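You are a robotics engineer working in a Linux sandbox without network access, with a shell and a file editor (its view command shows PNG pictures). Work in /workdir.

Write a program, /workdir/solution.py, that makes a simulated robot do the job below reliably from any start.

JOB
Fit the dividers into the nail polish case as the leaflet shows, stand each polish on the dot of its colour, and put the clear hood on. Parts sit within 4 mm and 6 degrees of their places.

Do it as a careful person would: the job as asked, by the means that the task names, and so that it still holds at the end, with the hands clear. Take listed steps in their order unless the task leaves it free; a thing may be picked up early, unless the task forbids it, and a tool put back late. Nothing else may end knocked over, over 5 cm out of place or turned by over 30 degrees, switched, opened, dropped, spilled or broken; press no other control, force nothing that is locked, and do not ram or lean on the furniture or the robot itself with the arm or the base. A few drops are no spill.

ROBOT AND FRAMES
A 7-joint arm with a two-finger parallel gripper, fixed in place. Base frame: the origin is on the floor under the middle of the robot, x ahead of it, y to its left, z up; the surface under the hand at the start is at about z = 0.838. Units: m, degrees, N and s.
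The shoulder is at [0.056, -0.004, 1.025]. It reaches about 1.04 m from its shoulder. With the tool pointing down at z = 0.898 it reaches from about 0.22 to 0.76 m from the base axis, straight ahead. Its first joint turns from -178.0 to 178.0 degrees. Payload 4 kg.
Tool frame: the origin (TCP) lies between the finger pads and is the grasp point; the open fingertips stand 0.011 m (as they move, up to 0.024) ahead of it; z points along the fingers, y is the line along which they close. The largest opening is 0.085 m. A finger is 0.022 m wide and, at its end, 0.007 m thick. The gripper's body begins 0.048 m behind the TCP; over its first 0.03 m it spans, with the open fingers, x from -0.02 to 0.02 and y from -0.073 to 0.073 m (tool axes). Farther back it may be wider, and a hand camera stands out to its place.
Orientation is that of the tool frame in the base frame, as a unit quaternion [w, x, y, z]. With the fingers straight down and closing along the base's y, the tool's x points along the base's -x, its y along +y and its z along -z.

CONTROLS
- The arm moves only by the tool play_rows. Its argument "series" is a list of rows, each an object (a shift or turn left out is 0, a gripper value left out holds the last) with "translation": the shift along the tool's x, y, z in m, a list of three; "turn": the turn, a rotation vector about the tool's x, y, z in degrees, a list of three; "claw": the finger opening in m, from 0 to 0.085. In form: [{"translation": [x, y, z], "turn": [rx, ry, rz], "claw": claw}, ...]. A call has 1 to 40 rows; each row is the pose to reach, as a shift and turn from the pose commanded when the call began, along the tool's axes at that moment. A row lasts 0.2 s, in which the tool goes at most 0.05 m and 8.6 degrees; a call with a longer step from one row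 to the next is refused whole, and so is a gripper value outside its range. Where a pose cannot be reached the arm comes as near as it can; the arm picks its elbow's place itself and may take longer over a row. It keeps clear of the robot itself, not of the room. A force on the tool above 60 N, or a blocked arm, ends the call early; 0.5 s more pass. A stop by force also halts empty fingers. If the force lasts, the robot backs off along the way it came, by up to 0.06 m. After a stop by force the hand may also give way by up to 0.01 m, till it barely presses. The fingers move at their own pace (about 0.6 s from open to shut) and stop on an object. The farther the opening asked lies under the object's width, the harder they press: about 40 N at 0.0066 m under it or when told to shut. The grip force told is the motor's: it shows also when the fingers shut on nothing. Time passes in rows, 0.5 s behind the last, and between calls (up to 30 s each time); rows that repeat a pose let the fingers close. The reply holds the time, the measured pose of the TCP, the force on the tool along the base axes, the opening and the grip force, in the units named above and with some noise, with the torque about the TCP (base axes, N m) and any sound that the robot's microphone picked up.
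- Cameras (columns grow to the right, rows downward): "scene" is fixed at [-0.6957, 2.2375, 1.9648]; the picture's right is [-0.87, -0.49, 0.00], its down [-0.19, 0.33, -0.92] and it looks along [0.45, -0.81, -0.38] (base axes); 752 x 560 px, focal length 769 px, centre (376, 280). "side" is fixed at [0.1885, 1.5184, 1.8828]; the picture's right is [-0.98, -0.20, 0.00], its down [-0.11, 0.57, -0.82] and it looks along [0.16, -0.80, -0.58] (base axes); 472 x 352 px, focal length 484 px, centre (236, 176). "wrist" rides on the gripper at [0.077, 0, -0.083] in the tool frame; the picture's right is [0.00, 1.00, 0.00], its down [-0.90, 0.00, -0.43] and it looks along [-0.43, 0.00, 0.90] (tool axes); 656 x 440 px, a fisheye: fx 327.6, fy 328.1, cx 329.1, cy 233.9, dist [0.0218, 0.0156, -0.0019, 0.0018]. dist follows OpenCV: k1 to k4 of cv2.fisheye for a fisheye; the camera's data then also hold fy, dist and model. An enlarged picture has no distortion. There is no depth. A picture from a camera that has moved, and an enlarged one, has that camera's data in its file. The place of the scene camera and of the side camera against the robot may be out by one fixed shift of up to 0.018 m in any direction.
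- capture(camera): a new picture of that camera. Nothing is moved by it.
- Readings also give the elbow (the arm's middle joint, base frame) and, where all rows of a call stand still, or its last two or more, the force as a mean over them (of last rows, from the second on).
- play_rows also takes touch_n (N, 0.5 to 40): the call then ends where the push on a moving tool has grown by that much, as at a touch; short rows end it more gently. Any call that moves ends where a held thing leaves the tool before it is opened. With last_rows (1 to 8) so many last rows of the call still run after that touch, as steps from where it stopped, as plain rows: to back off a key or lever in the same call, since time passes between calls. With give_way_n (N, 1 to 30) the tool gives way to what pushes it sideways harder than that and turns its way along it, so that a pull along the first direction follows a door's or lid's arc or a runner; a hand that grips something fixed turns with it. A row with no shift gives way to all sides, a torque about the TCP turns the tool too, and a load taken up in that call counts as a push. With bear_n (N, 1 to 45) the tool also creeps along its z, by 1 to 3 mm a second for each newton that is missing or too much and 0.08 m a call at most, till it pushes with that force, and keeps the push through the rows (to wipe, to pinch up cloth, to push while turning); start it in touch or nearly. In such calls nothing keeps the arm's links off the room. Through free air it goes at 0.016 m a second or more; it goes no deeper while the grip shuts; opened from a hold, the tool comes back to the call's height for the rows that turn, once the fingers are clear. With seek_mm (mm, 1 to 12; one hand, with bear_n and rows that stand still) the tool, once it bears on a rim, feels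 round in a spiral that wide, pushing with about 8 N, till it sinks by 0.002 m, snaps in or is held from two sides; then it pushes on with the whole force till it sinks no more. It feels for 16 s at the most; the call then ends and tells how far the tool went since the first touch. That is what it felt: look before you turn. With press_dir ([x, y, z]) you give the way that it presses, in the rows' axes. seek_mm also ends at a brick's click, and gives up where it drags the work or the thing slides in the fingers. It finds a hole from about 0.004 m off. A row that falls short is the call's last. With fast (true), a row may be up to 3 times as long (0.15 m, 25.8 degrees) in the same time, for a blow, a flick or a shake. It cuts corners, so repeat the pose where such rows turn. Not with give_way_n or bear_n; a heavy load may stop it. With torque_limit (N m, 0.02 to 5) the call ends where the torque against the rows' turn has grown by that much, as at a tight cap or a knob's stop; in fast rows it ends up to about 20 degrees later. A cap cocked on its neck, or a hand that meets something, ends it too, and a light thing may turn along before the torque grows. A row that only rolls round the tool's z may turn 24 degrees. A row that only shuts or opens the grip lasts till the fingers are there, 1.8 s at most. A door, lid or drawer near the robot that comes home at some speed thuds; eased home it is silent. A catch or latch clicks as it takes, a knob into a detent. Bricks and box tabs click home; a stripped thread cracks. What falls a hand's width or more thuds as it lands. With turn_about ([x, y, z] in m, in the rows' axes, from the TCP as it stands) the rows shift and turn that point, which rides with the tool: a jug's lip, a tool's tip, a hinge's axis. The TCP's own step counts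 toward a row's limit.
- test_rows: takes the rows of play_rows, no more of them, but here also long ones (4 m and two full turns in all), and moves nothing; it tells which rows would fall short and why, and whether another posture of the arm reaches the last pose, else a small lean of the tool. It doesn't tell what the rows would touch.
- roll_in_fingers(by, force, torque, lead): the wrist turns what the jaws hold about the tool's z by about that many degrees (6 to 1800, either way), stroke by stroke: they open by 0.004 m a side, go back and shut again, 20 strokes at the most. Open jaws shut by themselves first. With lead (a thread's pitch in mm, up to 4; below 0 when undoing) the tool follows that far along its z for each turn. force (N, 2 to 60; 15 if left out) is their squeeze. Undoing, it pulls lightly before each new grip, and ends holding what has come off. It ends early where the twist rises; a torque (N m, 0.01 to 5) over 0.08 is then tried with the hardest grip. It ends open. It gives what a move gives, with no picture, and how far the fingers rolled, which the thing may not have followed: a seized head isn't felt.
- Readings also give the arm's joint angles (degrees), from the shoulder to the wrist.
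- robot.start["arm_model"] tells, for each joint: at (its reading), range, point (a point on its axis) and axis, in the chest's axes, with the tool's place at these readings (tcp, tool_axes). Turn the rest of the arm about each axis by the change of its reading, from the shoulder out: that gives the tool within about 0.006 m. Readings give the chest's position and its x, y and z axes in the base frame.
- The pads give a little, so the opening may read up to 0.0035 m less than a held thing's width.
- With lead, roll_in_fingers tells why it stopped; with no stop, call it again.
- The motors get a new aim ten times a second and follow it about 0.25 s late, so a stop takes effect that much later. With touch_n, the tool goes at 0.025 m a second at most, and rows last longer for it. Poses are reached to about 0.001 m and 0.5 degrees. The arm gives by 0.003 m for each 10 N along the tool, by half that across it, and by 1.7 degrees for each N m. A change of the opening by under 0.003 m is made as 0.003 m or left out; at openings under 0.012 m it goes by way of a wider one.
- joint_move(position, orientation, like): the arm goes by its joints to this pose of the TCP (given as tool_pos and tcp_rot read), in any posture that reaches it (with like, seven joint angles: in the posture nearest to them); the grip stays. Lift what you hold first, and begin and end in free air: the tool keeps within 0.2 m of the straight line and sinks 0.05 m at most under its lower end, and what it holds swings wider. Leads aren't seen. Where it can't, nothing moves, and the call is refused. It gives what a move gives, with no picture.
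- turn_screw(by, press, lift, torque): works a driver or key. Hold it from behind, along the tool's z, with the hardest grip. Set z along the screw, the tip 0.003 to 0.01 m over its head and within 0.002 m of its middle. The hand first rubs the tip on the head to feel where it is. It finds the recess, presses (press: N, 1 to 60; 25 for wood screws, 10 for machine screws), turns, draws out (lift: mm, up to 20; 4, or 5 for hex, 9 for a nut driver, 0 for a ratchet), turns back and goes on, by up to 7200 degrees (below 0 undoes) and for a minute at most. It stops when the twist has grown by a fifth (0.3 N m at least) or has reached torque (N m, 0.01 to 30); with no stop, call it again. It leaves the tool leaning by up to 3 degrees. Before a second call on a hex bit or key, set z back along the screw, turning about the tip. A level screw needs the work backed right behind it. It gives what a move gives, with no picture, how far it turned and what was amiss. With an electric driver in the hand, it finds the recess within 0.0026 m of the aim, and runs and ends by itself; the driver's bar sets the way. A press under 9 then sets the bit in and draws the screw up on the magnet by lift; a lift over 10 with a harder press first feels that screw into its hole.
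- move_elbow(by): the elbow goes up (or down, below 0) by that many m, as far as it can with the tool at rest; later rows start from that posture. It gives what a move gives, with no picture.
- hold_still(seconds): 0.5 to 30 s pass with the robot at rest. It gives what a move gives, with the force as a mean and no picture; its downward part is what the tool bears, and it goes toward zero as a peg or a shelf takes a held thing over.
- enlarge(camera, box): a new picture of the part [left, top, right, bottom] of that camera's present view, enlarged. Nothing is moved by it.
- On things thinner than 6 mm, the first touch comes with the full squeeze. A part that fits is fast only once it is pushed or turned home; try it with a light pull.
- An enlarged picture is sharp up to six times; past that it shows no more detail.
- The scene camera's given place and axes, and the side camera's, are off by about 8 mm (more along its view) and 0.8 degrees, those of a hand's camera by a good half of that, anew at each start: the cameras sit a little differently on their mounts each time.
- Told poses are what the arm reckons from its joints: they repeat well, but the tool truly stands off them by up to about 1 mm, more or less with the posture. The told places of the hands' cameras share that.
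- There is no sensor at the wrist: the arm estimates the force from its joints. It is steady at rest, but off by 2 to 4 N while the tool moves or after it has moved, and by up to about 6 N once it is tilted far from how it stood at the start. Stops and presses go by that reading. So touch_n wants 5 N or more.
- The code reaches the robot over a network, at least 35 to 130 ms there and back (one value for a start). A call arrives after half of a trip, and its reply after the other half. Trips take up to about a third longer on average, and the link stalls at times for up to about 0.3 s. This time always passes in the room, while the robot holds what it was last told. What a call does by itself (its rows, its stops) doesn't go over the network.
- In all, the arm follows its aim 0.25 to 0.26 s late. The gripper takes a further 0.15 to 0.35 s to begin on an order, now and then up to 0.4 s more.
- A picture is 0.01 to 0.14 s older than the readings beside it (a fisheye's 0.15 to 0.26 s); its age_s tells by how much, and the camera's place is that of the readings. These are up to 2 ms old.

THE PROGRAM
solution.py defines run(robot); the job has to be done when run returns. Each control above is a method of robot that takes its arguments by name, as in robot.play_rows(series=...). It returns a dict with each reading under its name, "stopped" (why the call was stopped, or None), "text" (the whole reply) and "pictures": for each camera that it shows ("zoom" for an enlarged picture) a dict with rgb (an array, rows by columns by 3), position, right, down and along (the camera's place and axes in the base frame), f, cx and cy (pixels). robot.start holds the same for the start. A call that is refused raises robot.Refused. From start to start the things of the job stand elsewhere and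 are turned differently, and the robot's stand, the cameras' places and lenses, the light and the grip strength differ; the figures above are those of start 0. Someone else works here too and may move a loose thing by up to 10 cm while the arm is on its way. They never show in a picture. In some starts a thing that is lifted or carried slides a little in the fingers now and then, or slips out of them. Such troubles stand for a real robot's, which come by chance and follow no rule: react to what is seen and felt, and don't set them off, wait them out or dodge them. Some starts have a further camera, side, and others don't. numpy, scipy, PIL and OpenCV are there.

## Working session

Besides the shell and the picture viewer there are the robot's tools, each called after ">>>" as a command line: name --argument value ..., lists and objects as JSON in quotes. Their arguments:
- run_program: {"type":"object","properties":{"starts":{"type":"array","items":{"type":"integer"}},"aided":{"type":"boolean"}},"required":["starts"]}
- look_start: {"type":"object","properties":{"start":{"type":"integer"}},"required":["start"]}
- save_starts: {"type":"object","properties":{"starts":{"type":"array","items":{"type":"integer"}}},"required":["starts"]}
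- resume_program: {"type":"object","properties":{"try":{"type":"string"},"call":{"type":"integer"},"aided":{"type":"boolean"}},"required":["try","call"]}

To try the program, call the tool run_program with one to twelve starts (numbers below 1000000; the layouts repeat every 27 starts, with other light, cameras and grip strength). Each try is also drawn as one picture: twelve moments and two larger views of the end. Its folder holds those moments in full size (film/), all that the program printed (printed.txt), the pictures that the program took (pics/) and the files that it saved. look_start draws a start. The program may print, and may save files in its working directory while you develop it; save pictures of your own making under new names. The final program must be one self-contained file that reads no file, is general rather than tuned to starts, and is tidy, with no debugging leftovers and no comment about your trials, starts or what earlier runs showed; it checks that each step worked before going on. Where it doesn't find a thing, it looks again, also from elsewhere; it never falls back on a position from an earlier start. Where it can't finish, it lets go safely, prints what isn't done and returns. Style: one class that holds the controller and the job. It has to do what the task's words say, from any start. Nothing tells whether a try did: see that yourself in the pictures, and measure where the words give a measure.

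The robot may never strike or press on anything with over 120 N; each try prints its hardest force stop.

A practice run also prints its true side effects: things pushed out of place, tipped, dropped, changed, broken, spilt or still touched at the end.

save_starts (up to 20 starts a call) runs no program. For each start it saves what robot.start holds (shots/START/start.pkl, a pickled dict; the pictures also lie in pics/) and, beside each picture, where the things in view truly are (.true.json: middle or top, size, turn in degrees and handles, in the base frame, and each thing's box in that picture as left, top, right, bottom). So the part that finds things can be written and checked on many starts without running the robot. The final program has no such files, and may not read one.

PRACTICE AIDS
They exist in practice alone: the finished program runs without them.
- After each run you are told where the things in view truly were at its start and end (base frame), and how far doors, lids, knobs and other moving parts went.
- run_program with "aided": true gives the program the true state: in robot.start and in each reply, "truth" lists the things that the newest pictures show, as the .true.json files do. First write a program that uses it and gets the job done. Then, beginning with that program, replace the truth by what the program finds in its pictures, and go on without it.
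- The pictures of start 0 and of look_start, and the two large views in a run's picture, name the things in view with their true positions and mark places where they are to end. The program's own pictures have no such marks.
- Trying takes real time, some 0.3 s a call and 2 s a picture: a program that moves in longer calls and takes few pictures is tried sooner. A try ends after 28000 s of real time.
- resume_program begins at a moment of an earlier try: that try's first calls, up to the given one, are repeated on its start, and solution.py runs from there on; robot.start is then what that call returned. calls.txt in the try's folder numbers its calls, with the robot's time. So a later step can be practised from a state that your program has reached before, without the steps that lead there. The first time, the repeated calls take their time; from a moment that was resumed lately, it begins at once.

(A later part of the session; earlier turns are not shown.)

>>> run_program --starts '[210,211,212,213,214,215,216,217]' --aided true

```text
start 210: the program ran to its end; ended at 770 s after 382 calls; force stops 0; side effects: none; picture: runs/037_start210/film.png
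truly, at the start (base frame, m): nail polish case middle [0.401, 0.385, 0.861], turned -36.0 degrees; long grey divider middle [0.518, 0.299, 0.863], turned 48.0 degrees; short brown divider middle [0.575, 0.248, 0.863], turned 48.0 degrees; long grey divider middle [0.547, 0.274, 0.863], turned 48.0 degrees; short brown divider middle [0.603, 0.223, 0.863], turned 48.0 degrees; blue nail polish middle [0.121, 0.652, 0.882], turned -45.0 degrees; yellow nail polish middle [0.367, 0.605, 0.882], turned -33.0 degrees; pink nail polish middle [0.23, 0.552, 0.882], turned 56.0 degrees; teal nail polish middle [0.248, 0.411, 0.852], turned 130.0 degrees; red nail polish middle [0.228, 0.667, 0.882], turned 114.0 degrees; white nail polish middle [0.255, 0.606, 0.882], turned 1.0 degrees; purple nail polish middle [0.333, 0.555, 0.882], turned -113.0 degrees; orange nail polish middle [0.295, 0.645, 0.882], turned 60.0 degrees; green nail polish middle [0.195, 0.618, 0.882], turned -130.0 degrees; clear hood middle [0.677, 0.156, 0.898], turned -42.0 degrees; polish board middle [0.247, 0.608, 0.842], turned -45.0 degrees
truly, at the end (base frame, m): nail polish case middle [0.401, 0.385, 0.861], turned -36.0 degrees; long grey divider middle [0.413, 0.401, 0.867], turned -36.0 degrees; short brown divider middle [0.42, 0.372, 0.867], turned 54.0 degrees; long grey divider middle [0.389, 0.369, 0.867], turned 144.0 degrees; short brown divider middle [0.383, 0.399, 0.867], turned 54.0 degrees; blue nail polish middle [0.121, 0.652, 0.882], turned -45.0 degrees; yellow nail polish middle [0.367, 0.605, 0.882], turned -33.0 degrees; pink nail polish middle [0.23, 0.552, 0.882], turned 56.0 degrees; teal nail polish middle [0.248, 0.411, 0.852], turned 130.0 degrees; red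 nail polish middle [0.228, 0.667, 0.882], turned 114.0 degrees; white nail polish middle [0.255, 0.606, 0.882], turned 1.0 degrees; purple nail polish middle [0.333, 0.555, 0.882], turned -113.0 degrees; orange nail polish middle [0.295, 0.645, 0.882], turned 60.0 degrees; green nail polish middle [0.195, 0.618, 0.882], turned -130.0 degrees; clear hood middle [0.488, 0.064, 0.89], turned -42.0 degrees; divider board middle [0.619, 0.207, 0.848], turned -42.0 degrees
truly, parts that move: wax warmer dial turns from 0 (shut) to 180 (open) degrees: 0 at the start, 0 to 0 on the way, 0 at the end; straightener jaw turns from 0 (shut) to 8 (open) degrees: 8 at the start, 8 to 8 on the way, 8 at the end; steamer nozzle turns from 0 (shut) to 30 (open) degrees: -0 at the start, -0 to -0 on the way, -0 at the end; make-up mirror head turns from 0 (shut) to 25 (open) degrees: 0 at the start, 0 to 0 on the way, 0 at the end; hair straightener switch slides from 0 (shut) to 10 (open) mm: 0 at the start, 0 to 0 on the way, 0 at the end
Trouble: the grey 1 part slipped out of the fingers
Trouble: the grey 2 part slipped out of the fingers
Trouble: the brown 2 part slipped out of the fingers
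The case is assembled.

start 211: the program ran to its end; ended at 805 s after 419 calls; force stops 0; side effects: none; picture: runs/037_start211/film.png
truly, at the start (base frame, m): nail polish case middle [0.55, -0.15, 0.861], turned -90.0 degrees; long grey divider middle [0.533, -0.285, 0.863], turned 3.0 degrees; short brown divider middle [0.537, -0.361, 0.863], turned 3.0 degrees; long grey divider middle [0.535, -0.323, 0.863], turned 3.0 degrees; short brown divider middle [0.54, -0.399, 0.863], turned 3.0 degrees; blue nail polish middle [0.47, 0.101, 0.882], turned 129.0 degrees; yellow nail polish middle [0.461, 0.234, 0.882], turned -151.0 degrees; pink nail polish middle [0.542, 0.068, 0.882], turned -151.0 degrees; teal nail polish middle [0.473, 0.039, 0.882], turned -87.0 degrees; red nail polish middle [0.607, 0.016, 0.882], turned -110.0 degrees; white nail polish middle [0.516, 0.17, 0.882], turned -46.0 degrees; purple nail polish middle [0.596, 0.144, 0.882], turned 153.0 degrees; orange nail polish middle [0.551, -0.033, 0.882], turned 107.0 degrees; green nail polish middle [0.607, 0.209, 0.882], turned -166.0 degrees; clear hood middle [0.545, -0.499, 0.898], turned -87.0 degrees; polish board middle [0.528, 0.102, 0.842], turned -87.0 degrees
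truly, at the end (base frame, m): nail polish case middle [0.55, -0.15, 0.861], turned -90.0 degrees; long grey divider middle [0.57, -0.15, 0.867], turned -90.0 degrees; short brown divider middle [0.551, -0.173, 0.867], turned -180.0 degrees; long grey divider middle [0.53, -0.15, 0.867], turned -90.0 degrees; short brown divider middle [0.551, -0.127, 0.867], turned 0.0 degrees; blue nail polish middle [0.47, 0.101, 0.882], turned 129.0 degrees; yellow nail polish middle [0.461, 0.234, 0.882], turned -151.0 degrees; pink nail polish middle [0.542, 0.068, 0.882], turned -151.0 degrees; teal nail polish middle [0.473, 0.039, 0.882], turned -87.0 degrees; red nail polish middle [0.607, 0.016, 0.882], turned -110.0 degrees; white nail polish middle [0.516, 0.17, 0.882], turned -46.0 degrees; purple nail polish middle [0.596, 0.144, 0.882], turned 153.0 degrees; orange nail polish middle [0.551, -0.033, 0.882], turned 107.0 degrees; green nail polish middle [0.607, 0.209, 0.882], turned -166.0 degrees; clear hood middle [0.329, -0.474, 0.89], turned -87.0 degrees; divider board middle [0.541, -0.42, 0.848], turned -86.0 degrees
truly, parts that move: steamer nozzle turns from 0 (shut) to 30 (open) degrees: -0 at the start, -0 to -0 on the way, -0 at the end; wax warmer dial turns from 0 (shut) to 180 (open) degrees: 0 at the start, 0 to 0 on the way, 0 at the end; straightener jaw turns from 0 (shut) to 8 (open) degrees: 8 at the start, 8 to 8 on the way, 8 at the end; make-up mirror head turns from 0 (shut) to 25 (open) degrees: 0 at the start, 0 to 0 on the way, 0 at the end
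Trouble: the grey 2 part slipped out of the fingers
Trouble: the brown 1 part slipped out of the fingers
Trouble: the brown 1 part slipped out of the fingers
Trouble: the brown 2 part slipped out of the fingers
The case is assembled.

start 212: the program ran to its end; ended at 651 s after 340 calls; force stops 0; side effects: none; picture: runs/037_start212/film.png
truly, at the start (base frame, m): nail polish case middle [0.515, 0.361, 0.861], turned -41.0 degrees; long grey divider middle [0.627, 0.253, 0.863], turned 44.0 degrees; short brown divider middle [0.679, 0.198, 0.863], turned 44.0 degrees; long grey divider middle [0.653, 0.226, 0.863], turned 44.0 degrees; short brown divider middle [0.705, 0.171, 0.863], turned 44.0 degrees; blue nail polish middle [0.373, 0.49, 0.882], turned 135.0 degrees; yellow nail polish middle [0.297, 0.528, 0.882], turned 166.0 degrees; pink nail polish middle [0.351, 0.656, 0.882], turned 114.0 degrees; teal nail polish middle [0.488, 0.512, 0.882], turned 111.0 degrees; red nail polish middle [0.382, 0.419, 0.882], turned 46.0 degrees; white nail polish middle [0.267, 0.675, 0.882], turned 71.0 degrees; purple nail polish middle [0.444, 0.467, 0.882], turned -56.0 degrees; orange nail polish middle [0.366, 0.573, 0.882], turned -160.0 degrees; green nail polish middle [0.46, 0.562, 0.882], turned 96.0 degrees; clear hood middle [0.774, 0.099, 0.898], turned -46.0 degrees; polish board middle [0.347, 0.56, 0.842], turned -45.0 degrees
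truly, at the end (base frame, m): nail polish case middle [0.515, 0.361, 0.861], turned -41.0 degrees; long grey divider middle [0.529, 0.376, 0.867], turned -41.0 degrees; short brown divider middle [0.533, 0.346, 0.867], turned 49.0 degrees; long grey divider middle [0.502, 0.346, 0.867], turned -41.0 degrees; short brown divider middle [0.499, 0.376, 0.867], turned 49.0 degrees; blue nail polish middle [0.373, 0.49, 0.882], turned 135.0 degrees; yellow nail polish middle [0.297, 0.528, 0.882], turned 166.0 degrees; pink nail polish middle [0.351, 0.656, 0.882], turned 114.0 degrees; teal nail polish middle [0.488, 0.512, 0.882], turned 111.0 degrees; red nail polish middle [0.382, 0.419, 0.882], turned 46.0 degrees; white nail polish middle [0.267, 0.675, 0.882], turned 71.0 degrees; purple nail polish middle [0.444, 0.467, 0.882], turned -56.0 degrees; orange nail polish middle [0.366, 0.573, 0.882], turned -160.0 degrees; green nail polish middle [0.46, 0.562, 0.882], turned 96.0 degrees; clear hood middle [0.627, -0.038, 0.89], turned -46.0 degrees; divider board middle [0.72, 0.155, 0.848], turned -46.0 degrees
truly, parts that move: wax warmer dial turns from 0 (shut) to 180 (open) degrees: 0 at the start, 0 to 0 on the way, 0 at the end; straightener jaw turns from 0 (shut) to 8 (open) degrees: 8 at the start, 8 to 8 on the way, 8 at the end; steamer nozzle turns from 0 (shut) to 30 (open) degrees: -0 at the start, -0 to -0 on the way, -0 at the end; make-up mirror head turns from 0 (shut) to 25 (open) degrees: 0 at the start, 0 to 0 on the way, 0 at the end; hair straightener switch slides from 0 (shut) to 10 (open) mm: 0 at the start, 0 to 0 on the way, 0 at the end
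Trouble: the grey 1 part slipped out of the fingers
Trouble: the grey 2 part slipped out of the fingers
Trouble: the brown 1 part slipped out of the fingers
The case is assembled.

start 213: the program ran to its end; ended at 679 s after 364 calls; force stops 0; side effects: none; picture: runs/037_start213/film.png
truly, at the start (base frame, m): nail polish case middle [0.406, 0.406, 0.861], turned -43.0 degrees; long grey divider middle [0.513, 0.306, 0.863], turned 42.0 degrees; short brown divider middle [0.563, 0.25, 0.863], turned 42.0 degrees; long grey divider middle [0.538, 0.278, 0.863], turned 42.0 degrees; short brown divider middle [0.588, 0.221, 0.863], turned 42.0 degrees; blue nail polish middle [0.174, 0.811, 0.853], turned 44.0 degrees; yellow nail polish middle [0.129, 0.527, 0.852], turned 134.0 degrees; pink nail polish middle [0.225, 0.583, 0.882], turned 56.0 degrees; teal nail polish middle [0.372, 0.561, 0.882], turned -34.0 degrees; red nail polish middle [0.269, 0.474, 0.882], turned -174.0 degrees; white nail polish middle [0.247, 0.535, 0.882], turned 166.0 degrees; purple nail polish middle [0.107, 0.66, 0.882], turned -141.0 degrees; orange nail polish middle [0.342, 0.633, 0.882], turned 48.0 degrees; green nail polish middle [0.169, 0.687, 0.882], turned 134.0 degrees; clear hood middle [0.655, 0.146, 0.898], turned -48.0 degrees; divider board middle [0.603, 0.205, 0.848], turned -48.0 degrees
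truly, at the end (base frame, m): nail polish case middle [0.406, 0.406, 0.861], turned -43.0 degrees; long grey divider middle [0.419, 0.421, 0.867], turned 138.0 degrees; short brown divider middle [0.423, 0.391, 0.867], turned 47.0 degrees; long grey divider middle [0.393, 0.391, 0.867], turned 138.0 degrees; short brown divider middle [0.389, 0.422, 0.867], turned 48.0 degrees; blue nail polish middle [0.174, 0.811, 0.853], turned 44.0 degrees; yellow nail polish middle [0.129, 0.527, 0.852], turned 134.0 degrees; pink nail polish middle [0.225, 0.583, 0.882], turned 56.0 degrees; teal nail polish middle [0.372, 0.561, 0.882], turned -34.0 degrees; red nail polish middle [0.269, 0.474, 0.882], turned -174.0 degrees; white nail polish middle [0.247, 0.535, 0.882], turned 166.0 degrees; purple nail polish middle [0.107, 0.66, 0.882], turned -141.0 degrees; orange nail polish middle [0.342, 0.633, 0.882], turned 48.0 degrees; green nail polish middle [0.169, 0.687, 0.882], turned 134.0 degrees; clear hood middle [0.485, 0.028, 0.89], turned -48.0 degrees; divider board middle [0.603, 0.204, 0.848], turned -48.0 degrees
truly, parts that move: wax warmer dial turns from 0 (shut) to 180 (open) degrees: 0 at the start, 0 to 0 on the way, 0 at the end; straightener jaw turns from 0 (shut) to 8 (open) degrees: 8 at the start, 8 to 8 on the way, 8 at the end; steamer nozzle turns from 0 (shut) to 30 (open) degrees: -0 at the start, -0 to -0 on the way, -0 at the end; make-up mirror head turns from 0 (shut) to 25 (open) degrees: 0 at the start, 0 to 0 on the way, 0 at the end
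Trouble: the grey 2 part slipped out of the fingers
Trouble: the brown 1 part slipped out of the fingers
Trouble: the brown 2 part slipped out of the fingers
The case is assembled.

start 214: the program ran to its end; ended at 620 s after 338 calls; force stops 0; side effects: none; picture: runs/037_start214/film.png
truly, at the start (base frame, m): nail polish case middle [0.539, -0.045, 0.861], turned -95.0 degrees; long grey divider middle [0.484, -0.19, 0.863], turned 5.0 degrees; short brown divider middle [0.491, -0.266, 0.863], turned 5.0 degrees; long grey divider middle [0.487, -0.228, 0.863], turned 5.0 degrees; short brown divider middle [0.494, -0.303, 0.863], turned 5.0 degrees; blue nail polish middle [0.469, 0.155, 0.882], turned 29.0 degrees; yellow nail polish middle [0.616, 0.198, 0.882], turned -49.0 degrees; pink nail polish middle [0.402, 0.266, 0.852], turned -96.0 degrees; teal nail polish middle [0.573, 0.35, 0.882], turned 18.0 degrees; red nail polish middle [0.485, 0.101, 0.882], turned -93.0 degrees; white nail polish middle [0.544, 0.187, 0.882], turned -96.0 degrees; purple nail polish middle [0.596, 0.268, 0.882], turned -162.0 degrees; orange nail polish middle [0.548, 0.098, 0.882], turned -93.0 degrees; green nail polish middle [0.62, 0.125, 0.882], turned 23.0 degrees; clear hood middle [0.503, -0.403, 0.898], turned -85.0 degrees; divider board middle [0.496, -0.325, 0.848], turned -85.0 degrees
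truly, at the end (base frame, m): nail polish case middle [0.539, -0.045, 0.861], turned -95.0 degrees; long grey divider middle [0.56, -0.047, 0.867], turned -95.0 degrees; short brown divider middle [0.538, -0.069, 0.867], turned -5.0 degrees; long grey divider middle [0.52, -0.044, 0.867], turned -95.0 degrees; short brown divider middle [0.542, -0.022, 0.867], turned -5.0 degrees; blue nail polish middle [0.469, 0.155, 0.882], turned 29.0 degrees; yellow nail polish middle [0.616, 0.198, 0.882], turned -49.0 degrees; pink nail polish middle [0.402, 0.266, 0.852], turned -96.0 degrees; teal nail polish middle [0.573, 0.35, 0.882], turned 18.0 degrees; red nail polish middle [0.485, 0.101, 0.882], turned -93.0 degrees; white nail polish middle [0.544, 0.187, 0.882], turned -96.0 degrees; purple nail polish middle [0.596, 0.268, 0.882], turned -162.0 degrees; orange nail polish middle [0.548, 0.098, 0.882], turned -93.0 degrees; green nail polish middle [0.62, 0.125, 0.882], turned 23.0 degrees; clear hood middle [0.315, -0.478, 0.89], turned -85.0 degrees; divider board middle [0.496, -0.325, 0.848], turned -85.0 degrees
truly, parts that move: wax warmer dial turns from 0 (shut) to 180 (open) degrees: 0 at the start, 0 to 0 on the way, 0 at the end; straightener jaw turns from 0 (shut) to 8 (open) degrees: 8 at the start, 8 to 8 on the way, 8 at the end; steamer nozzle turns from 0 (shut) to 30 (open) degrees: -0 at the start, -0 to -0 on the way, -0 at the end; make-up mirror head turns from 0 (shut) to 25 (open) degrees: 0 at the start, 0 to 0 on the way, 0 at the end; hair straightener switch slides from 0 (shut) to 10 (open) mm: 0 at the start, 0 to 0 on the way, 0 at the end
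Trouble: the grey 1 part slipped out of the fingers
Trouble: the grey 2 part slipped out of the fingers
Trouble: the brown 1 part slipped out of the fingers
The case is assembled.

start 215: the program ran to its end; ended at 689 s after 367 calls; force stops 0; side effects: none; picture: runs/037_start215/film.png
truly, at the start (base frame, m): nail polish case middle [0.6, -0.15, 0.861], turned -90.0 degrees; long grey divider middle [0.589, -0.285, 0.863], turned -5.0 degrees; short brown divider middle [0.583, -0.361, 0.863], turned -5.0 degrees; long grey divider middle [0.586, -0.323, 0.863], turned -5.0 degrees; short brown divider middle [0.58, -0.399, 0.863], turned -5.0 degrees; blue nail polish middle [0.683, 0.188, 0.882], turned 150.0 degrees; yellow nail polish middle [0.663, 0.238, 0.882], turned 97.0 degrees; pink nail polish middle [0.532, 0.1, 0.882], turned -56.0 degrees; teal nail polish middle [0.662, 0.037, 0.882], turned 160.0 degrees; red nail polish middle [0.522, 0.038, 0.882], turned -152.0 degrees; white nail polish middle [0.615, 0.098, 0.882], turned 47.0 degrees; purple nail polish middle [0.683, 0.091, 0.882], turned 39.0 degrees; orange nail polish middle [0.586, 0.166, 0.882], turned 30.0 degrees; green nail polish middle [0.686, -0.026, 0.882], turned 87.0 degrees; clear hood middle [0.572, -0.499, 0.898], turned -95.0 degrees; polish board middle [0.605, 0.105, 0.842], turned -90.0 degrees
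truly, at the end (base frame, m): nail polish case middle [0.6, -0.15, 0.861], turned -90.0 degrees; long grey divider middle [0.62, -0.151, 0.867], turned -90.0 degrees; short brown divider middle [0.6, -0.173, 0.867], turned 0.0 degrees; long grey divider middle [0.58, -0.151, 0.867], turned -90.0 degrees; short brown divider middle [0.601, -0.127, 0.867], turned -180.0 degrees; blue nail polish middle [0.683, 0.188, 0.882], turned 150.0 degrees; yellow nail polish middle [0.663, 0.238, 0.882], turned 97.0 degrees; pink nail polish middle [0.532, 0.1, 0.882], turned -56.0 degrees; teal nail polish middle [0.662, 0.037, 0.882], turned 160.0 degrees; red nail polish middle [0.522, 0.038, 0.882], turned -152.0 degrees; white nail polish middle [0.615, 0.098, 0.882], turned 47.0 degrees; purple nail polish middle [0.683, 0.091, 0.882], turned 39.0 degrees; orange nail polish middle [0.586, 0.166, 0.882], turned 30.0 degrees; green nail polish middle [0.686, -0.026, 0.882], turned 87.0 degrees; clear hood middle [0.363, -0.449, 0.89], turned -95.0 degrees; divider board middle [0.578, -0.421, 0.848], turned -95.0 degrees
truly, parts that move: steamer nozzle turns from 0 (shut) to 30 (open) degrees: -0 at the start, -0 to -0 on the way, -0 at the end; wax warmer dial turns from 0 (shut) to 180 (open) degrees: 0 at the start, 0 to 0 on the way, 0 at the end; straightener jaw turns from 0 (shut) to 8 (open) degrees: 8 at the start, 8 to 8 on the way, 8 at the end; make-up mirror head turns from 0 (shut) to 25 (open) degrees: 0 at the start, 0 to 0 on the way, 0 at the end
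Trouble: the grey 1 part slipped out of the fingers
Trouble: the grey 2 part slipped out of the fingers
Trouble: the brown 2 part slipped out of the fingers
The case is assembled.

start 216: the program ran to its end; ended at 1308 s after 765 calls; force stops 0; side effects: none; picture: runs/037_start216/film.png
truly, at the start (base frame, m): nail polish case middle [0.583, -0.1, 0.861], turned -91.0 degrees; long grey divider middle [0.551, -0.233, 0.863], turned -6.0 degrees; short brown divider middle [0.543, -0.309, 0.863], turned -6.0 degrees; long grey divider middle [0.547, -0.271, 0.863], turned -6.0 degrees; short brown divider middle [0.539, -0.346, 0.863], turned -6.0 degrees; blue nail polish middle [0.448, 0.278, 0.852], turned 87.0 degrees; yellow nail polish middle [0.456, 0.219, 0.852], turned 90.0 degrees; pink nail polish middle [0.595, 0.189, 0.882], turned 45.0 degrees; teal nail polish middle [0.531, 0.098, 0.882], turned -63.0 degrees; red nail polish middle [0.45, 0.158, 0.852], turned -86.0 degrees; white nail polish middle [0.674, 0.156, 0.882], turned 102.0 degrees; purple nail polish middle [0.681, 0.077, 0.882], turned 11.0 degrees; orange nail polish middle [0.595, 0.056, 0.882], turned 26.0 degrees; green nail polish middle [0.598, 0.134, 0.882], turned 121.0 degrees; clear hood middle [0.528, -0.446, 0.898], turned -96.0 degrees
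truly, at the end (base frame, m): nail polish case middle [0.584, -0.1, 0.861], turned -91.0 degrees; long grey divider middle [0.604, -0.1, 0.867], turned -91.0 degrees; short brown divider middle [0.584, -0.123, 0.867], turned -1.0 degrees; long grey divider middle [0.564, -0.099, 0.867], turned -91.0 degrees; short brown divider middle [0.585, -0.076, 0.867], turned -1.0 degrees; blue nail polish middle [0.448, 0.278, 0.852], turned 87.0 degrees; yellow nail polish middle [0.456, 0.219, 0.852], turned 90.0 degrees; pink nail polish middle [0.595, 0.189, 0.882], turned 45.0 degrees; teal nail polish middle [0.531, 0.098, 0.882], turned -63.0 degrees; red nail polish middle [0.45, 0.158, 0.852], turned -86.0 degrees; white nail polish middle [0.674, 0.156, 0.882], turned 102.0 degrees; purple nail polish middle [0.681, 0.077, 0.882], turned 11.0 degrees; orange nail polish middle [0.595, 0.056, 0.882], turned 26.0 degrees; green nail polish middle [0.598, 0.134, 0.882], turned 121.0 degrees; clear hood middle [0.346, -0.449, 0.89], turned -96.0 degrees; wax warmer dial middle [0.715, 0.11, 0.878], turned to 0.0 degrees (shut 0.0, open 180.0)
truly, parts that move: wax warmer dial turns from 0 (shut) to 180 (open) degrees: 0 at the start, 0 to 0 on the way, 0 at the end; straightener jaw turns from 0 (shut) to 8 (open) degrees: 8 at the start, 8 to 8 on the way, 8 at the end; steamer nozzle turns from 0 (shut) to 30 (open) degrees: -0 at the start, -0 to -0 on the way, -0 at the end; make-up mirror head turns from 0 (shut) to 25 (open) degrees: 0 at the start, 0 to 0 on the way, 0 at the end
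Trouble: the grey 1 part slipped out of the fingers
Trouble: the grey 2 part slipped out of the fingers
Trouble: the brown 1 part slipped out of the fingers
Trouble: the fingers cannot get at the brown 2 part
Trouble: the brown 1 part does not go in
Trouble: the brown 1 part does not go in
Trouble: the brown 1 part does not go in
Not done: brown 1, brown 2, teal, blue, purple, green, white, pink, yellow, orange, red, hood

start 217: the program ran to its end; ended at 826 s after 396 calls; force stops 0; side effects: none; picture: runs/037_start217/film.png
truly, at the start (base frame, m): nail polish case middle [0.402, 0.385, 0.861], turned -36.0 degrees; long grey divider middle [0.518, 0.3, 0.863], turned 45.0 degrees; short brown divider middle [0.571, 0.246, 0.863], turned 45.0 degrees; long grey divider middle [0.545, 0.273, 0.863], turned 45.0 degrees; short brown divider middle [0.598, 0.219, 0.863], turned 45.0 degrees; blue nail polish middle [0.237, 0.625, 0.882], turned -142.0 degrees; yellow nail polish middle [0.191, 0.457, 0.852], turned 133.0 degrees; pink nail polish middle [0.155, 0.486, 0.852], turned 134.0 degrees; teal nail polish middle [0.389, 0.557, 0.882], turned -97.0 degrees; red nail polish middle [0.291, 0.45, 0.882], turned -134.0 degrees; white nail polish middle [0.166, 0.697, 0.882], turned -45.0 degrees; purple nail polish middle [0.305, 0.617, 0.882], turned -120.0 degrees; orange nail polish middle [0.26, 0.574, 0.882], turned 138.0 degrees; green nail polish middle [0.251, 0.686, 0.882], turned 67.0 degrees; clear hood middle [0.669, 0.148, 0.898], turned -45.0 degrees; divider board middle [0.614, 0.203, 0.848], turned -45.0 degrees
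truly, at the end (base frame, m): nail polish case middle [0.402, 0.385, 0.861], turned -36.0 degrees; long grey divider middle [0.414, 0.401, 0.867], turned -36.0 degrees; short brown divider middle [0.421, 0.371, 0.867], turned 54.0 degrees; long grey divider middle [0.39, 0.369, 0.867], turned -36.0 degrees; short brown divider middle [0.384, 0.399, 0.867], turned 54.0 degrees; blue nail polish middle [0.237, 0.625, 0.882], turned -142.0 degrees; yellow nail polish middle [0.191, 0.457, 0.852], turned 133.0 degrees; pink nail polish middle [0.155, 0.486, 0.852], turned 134.0 degrees; teal nail polish middle [0.389, 0.557, 0.882], turned -97.0 degrees; red nail polish middle [0.291, 0.45, 0.882], turned -134.0 degrees; white nail polish middle [0.166, 0.697, 0.882], turned -45.0 degrees; purple nail polish middle [0.305, 0.617, 0.882], turned -120.0 degrees; orange nail polish middle [0.26, 0.574, 0.882], turned 138.0 degrees; green nail polish middle [0.251, 0.686, 0.882], turned 67.0 degrees; clear hood middle [0.535, -0.013, 0.89], turned -36.0 degrees; divider board middle [0.593, 0.184, 0.848], turned -36.0 degrees
truly, parts that move: wax warmer dial turns from 0 (shut) to 180 (open) degrees: 0 at the start, 0 to 0 on the way, 0 at the end; straightener jaw turns from 0 (shut) to 8 (open) degrees: 8 at the start, 8 to 8 on the way, 8 at the end; steamer nozzle turns from 0 (shut) to 30 (open) degrees: -0 at the start, -0 to -0 on the way, -0 at the end; make-up mirror head turns from 0 (shut) to 25 (open) degrees: 0 at the start, 0 to 0 on the way, 0 at the end; hair straightener switch slides from 0 (shut) to 10 (open) mm: 0 at the start, 0 to 0 on the way, 0 at the end
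Trouble: the grey 2 part slipped out of the fingers
Trouble: the brown 1 part slipped out of the fingers
Trouble: the brown 2 part slipped out of the fingers
The case is assembled.
```

```bash
cd /workdir; cat ls.sh; ./ls.sh 037_start216 'PLAN|TROUBLE|near|SEAT|SHOVE|BUMP|LOST|stray|\] brown|\] grey' 75 170
```

```text
#!/bin/bash
# ls.sh run startpattern n : short log
grep -vE '^\[[0-9]+\]    (play|straighten)|route|candidate|inspected|case again|search case' runs/$1/log.txt | awk "/$2/{f=1} f" | sed 's/ tilt \[[^]]*\]//g; s/ d\[[^]]*\] r\[[^]]*\]//; s/array//g; s/  */ /g' | cut -c1-${4:-120} | head -${3:-40}
[53] grey [0.9, 0.83, 0.15]
[53] brown [0.73, 0.42, 0.32, 0.05]
[59] PLAN grey 1 seat m24.4 e2.04 w4 lean 0>0 q7 18>-80 [0. 0. 0.075]
[61] again grey 1 0.9315 1.0 [ 551.9 -233.6 846.1] yaw 173.6
[64] FUSE grey 1 10
[66] LOST grey 1 [ 551.5 -232.8 956.9] yaw -6.4 None
[66] TROUBLE the grey 1 part slipped out of the fingers 
[96] hood 0.7076 [ 528.7 -446.5 843.2] yaw 83.9
[106] grey [0.91, 0.15]
[112] near grey 1 [ 0.553 -0.232 0.863] 0.3786 [ 552.3 -232.3 844.7] yaw 173.8
[118] PLAN grey 1 seat m24.4 e2.04 w4 lean 1>0 q7 20>-80 [0. 0. 0.075]
[120] again grey 1 0.8299 1.0 [ 552.2 -232.6 844.7] yaw 173.8
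[127] in hand grey 1 0.7906 [603.4 -85.7 926.4] yaw -91.4
[131] lowered -0.0009
[139] again grey 1 0.8059 1.0 [ 603.7 -100.7 850. ] yaw -91.4
[139] SEAT grey 1 0.4228
[139] PLAN grey 2 seat m24.4 e2.04 w4 lean 1>0 q7 21>-80 [0. 0. 0.075]
[141] again grey 2 0.9315 1.0 [ 547.8 -271.5 846.1] yaw 173.7
[144] FUSE grey 2 13
[147] LOST grey 2 [ 560. -213.2 958.1] yaw -32.9 None
[147] TROUBLE the grey 2 part slipped out of the fingers 
[178] hood 0.7056 [ 528.8 -446.9 842.9] yaw 83.9
[188] again grey 1 0.8281 1.0 [ 603.8 -100.9 850. ] yaw -91.4
[188] SEAT grey 1 0.5574
[188] grey [0.68, 0.15]
[194] near grey 2 [ 0.554 -0.246 0.863] 0.3417 [ 550.4 -246.1 852.9] yaw 163.1
[206] PLAN grey 2 seat m22.6 e2.72 w4 lean 7>0 q7 9>-80 [ 0.013 -0.006 0.119]
[208] again grey 2 0.9318 1.0 [ 550.5 -246.1 853. ] yaw 163.1
[215] in hand grey 2 0.7982 [563.4 -83.4 925.3] yaw -90.9
[219] lowered -0.001
[227] again grey 1 0.7531 1.0 [ 603.6 -100.6 850. ] yaw -91.4
[227] SEAT grey 1 0.1953
[227] again grey 2 0.7361 1.0 [563.4 -99.8 850. ] yaw -91.4
[227] SEAT grey 2 0.1203
[227] PLAN brown 1 seat m24.0 e1.19 w4 lean 0>0 q7 26>11 [0. 0. 0.075]
[229] again brown 1 0.9254 1.0 [ 542.8 -308.9 846. ] yaw 173.6
[232] FUSE brown 1 7
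[234] LOST brown 1 [ 542.9 -309.1 956.8] yaw -6.5 None
[234] TROUBLE the brown 1 part slipped out of the fingers 
[265] hood 0.7192 [ 528.6 -446.4 842.9] yaw 84.0
[275] again grey 1 0.8352 1.0 [ 603.8 -100.7 850. ] yaw -91.4
[275] SEAT grey 1 0.6184
[275] again grey 2 0.7978 1.0 [563.7 -99.7 850. ] yaw -91.3
[275] SEAT grey 2 0.4386
[275] brown [0.42, 0.34]
[281] near brown 1 [ 0.542 -0.308 0.863] 0.4964 [ 542.5 -309.1 844.1] yaw 173.3
[293] PLAN brown 1 seat m23.7 e1.19 w4 lean 0>0 q7 25>12 [0. 0. 0.075]
[295] again brown 1 0.9198 1.0 [ 542.6 -308.9 844.1] yaw 173.4
[302] in hand brown 1 0.8202 [ 566. -123.2 925.4] yaw -1.1
[306] lowered -0.0012
[314] again grey 1 0.7626 1.0 [ 603.8 -100.8 850. ] yaw -91.4
[314] SEAT grey 1 0.4152
[314] again grey 2 0.8481 1.0 [ 564.8 -100.1 850. ] yaw -91.4
[314] SEAT grey 2 1.4822
[314] again brown 1 0.6807 1.0 [ 582.9 -122.8 850. ] yaw -1.6
[314] SEAT brown 1 0.5553
[314] PLAN hood [ 345.5 -448.4 838. ] yaw 84.0 m21.6 e3.00 w24 lean 10>10 q7 -8>8 [0. 0. 0.09]
[316] again hood 0.4005 1.0 [ 527.2 -445.8 842.9] yaw 84.5
[323] in hand hood 0.5841 [ 345.4 -448.2 931.8] yaw -96.7
[326] lowered 0.0003
[330] again hood 0.7421 1.0 [ 345.9 -449.3 838.1] yaw 84.2
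[330] PLAN brown 2 seat m24.0 e1.19 w4 lean 1>0 q7 29>7 [0. 0. 0.075]
[332] again brown 2 0.8962 1.0 [ 538.7 -346.7 846. ] yaw 173.6
[339] in hand brown 2 0.8381 [568.3 -77.6 923.9] yaw -1.3
[343] lowered -0.0014
[351] again grey 1 0.678 1.0 [ 604. -101. 850.] yaw -91.4
[351] SEAT grey 1 0.3734
[351] again grey 2 0.6438 1.0 [ 563.8 -100.1 850. ] yaw -91.4
[351] SEAT grey 2 0.2095
[351] again brown 1 0.5318 1.0 [ 583.7 -123.3 850. ] yaw -1.2
[351] SEAT brown 1 1000.0
[357] near brown 1 [ 0.583 -0.124 0.867] 0.4034 [ 582.6 -123. 883.4] yaw 178.5
[357] again brown 2 0.4934 1.0 [584.3 -76.6 850. ] yaw -1.5
[357] SEAT brown 2 1000.0
[363] near brown 2 [ 0.584 -0.078 0.867] 0.3883 [584.5 -76.7 882.8] yaw -1.2
```

```bash
cd /workdir && cat t91.py; for r in 210 211 212 213 214 215 217; do echo -n "$r: "; grep -h "lowered" runs/037_start$r/log.txt | awk '{printf "%.0f ", $3*1000}'; echo; done; ./ls.sh 037_start217 'PLAN|TROUBLE|SHOVE|BUMP|LOST' 40 150
```

```text
from dev import *
run=sys.argv[1]; R=records(run)
for k in map(int,sys.argv[3:]):
    print(k,R[k][0],[(np.round(np.array(t['centre'])*1e3,1).tolist(),t['yaw'],t.get('tilt'),t['foot_top_z']) for t in R[k][2].get('truth',[]) if sys.argv[2] in t['name']])
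210: -1 3 -1 -1 1 -1 
211: -1 -1 5 0 0 -2 
212: -1 -1 -1 0 -1 
213: -0 -0 -1 0 3 30 -1 
214: -1 -1 -1 1 -1 
215: -1 -1 31 -2 1 1 -1 
217: -1 0 31 -2 -0 -1 
[63] PLAN grey 1 seat m24.4 e2.04 w4 lean 1>0 q7 12>-84 [0. 0. 0.075]
[65] again grey 1 0.9334 1.0 [518.3 300.8 845.8] yaw 44.7
[72] in hand grey 1 0.707 [407.2 406.3 930.2] yaw -36.0
[75] in hand grey 1 0.8432 [394. 415. 920.] yaw -36.3
[78] in hand grey 1 0.8207 [401.5 411.2 924.8] yaw -36.4
[82] lowered -0.0006
[90] again grey 1 0.8504 1.0 [414. 401.5 850. ] yaw -36.0
[90] SEAT grey 1 0.2254
[90] PLAN grey 2 seat m24.4 e2.04 w4 lean 1>0 q7 13>-84 [0. 0. 0.075]
[92] again grey 2 0.9404 1.0 [545.7 272.9 846. ] yaw 44.8
[95] FUSE grey 2 12
[98] LOST grey 2 [504.8 306.9 958.7] yaw 24.6 None
[98] TROUBLE the grey 2 part slipped out of the fingers 
[128] hood 0.6337 [669. 148.9 846.1] yaw 134.6
[138] again grey 1 0.8516 1.0 [413.9 401.8 850. ] yaw -36.0
[138] SEAT grey 1 0.1358
[138] grey [0.29]
[144] stray grey 2 [(0.02, ([0.346, 0.714, 0.857])), (0.2, ([0.539, 0.28 , 0.847])), (0.28, ([0.54 , 0.28 , 0.848]))]
[150] near grey 2 [0.529 0.291 0.855] 0.5378 [539.3 279.8 848.3] yaw 44.8
[150] SHOVE grey 2 [581.9 358.2 886.3] yaw -45.2 [-0.092 -0.092 -0. ] 0.7891
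[163] near grey 2 [0.437 0.2 0.856] 0.4731 [475.4 199.1 847. ] yaw 63.5
[163] PLAN grey 2 seat m19.4 e2.30 w4 lean 61>0 q7 102>-84 [-0.095 0.046 0.058]
[166] again grey 2 0.9446 1.0 [475.5 198. 847.7] yaw 63.8
[168] BUMP [435.7 217.3 873. ] yaw -116.4
[169] PLAN grey 2 seat m17.8 e1.48 w4 lean 61>0 q7 -84>-89 [-0.094 0.045 0.059]
[172] again grey 2 0.9392 1.0 [475.7 198.7 848.1] yaw 63.6
[179] in hand grey 2 0.7757 [378. 378.8 926.6] yaw -36.0
[183] lowered 0.0002
[191] again grey 1 0.8628 1.0 [414.2 401.6 850. ] yaw -36.0
[191] SEAT grey 1 0.3846
[191] again grey 2 0.8994 1.0 [389.9 368.8 850. ] yaw -36.4
[191] SEAT grey 2 0.4285
[191] PLAN brown 1 seat m23.4 e1.19 w4 lean 1>0 q7 19>7 [0. 0. 0.075]
[193] again brown 1 0.3352 1.0 [570.5 247.4 846. ] yaw 44.6
[199] near brown 1 [0.571 0.247 0.863] 0.4823 [545.2 219.7 845.1] yaw 53.9
[199] PLAN brown 1 seat m23.0 e1.19 w4 lean 0>0 q7 29>7 [0. 0. 0.075]
[201] again brown 1 0.9196 1.0 [544.8 219.7 845.1] yaw 53.9
[204] FUSE brown 1 10
[206] LOST brown 1 [545.2 219.2 966. ] yaw 54.0 None
[206] TROUBLE the brown 1 part slipped out of the fingers 
```

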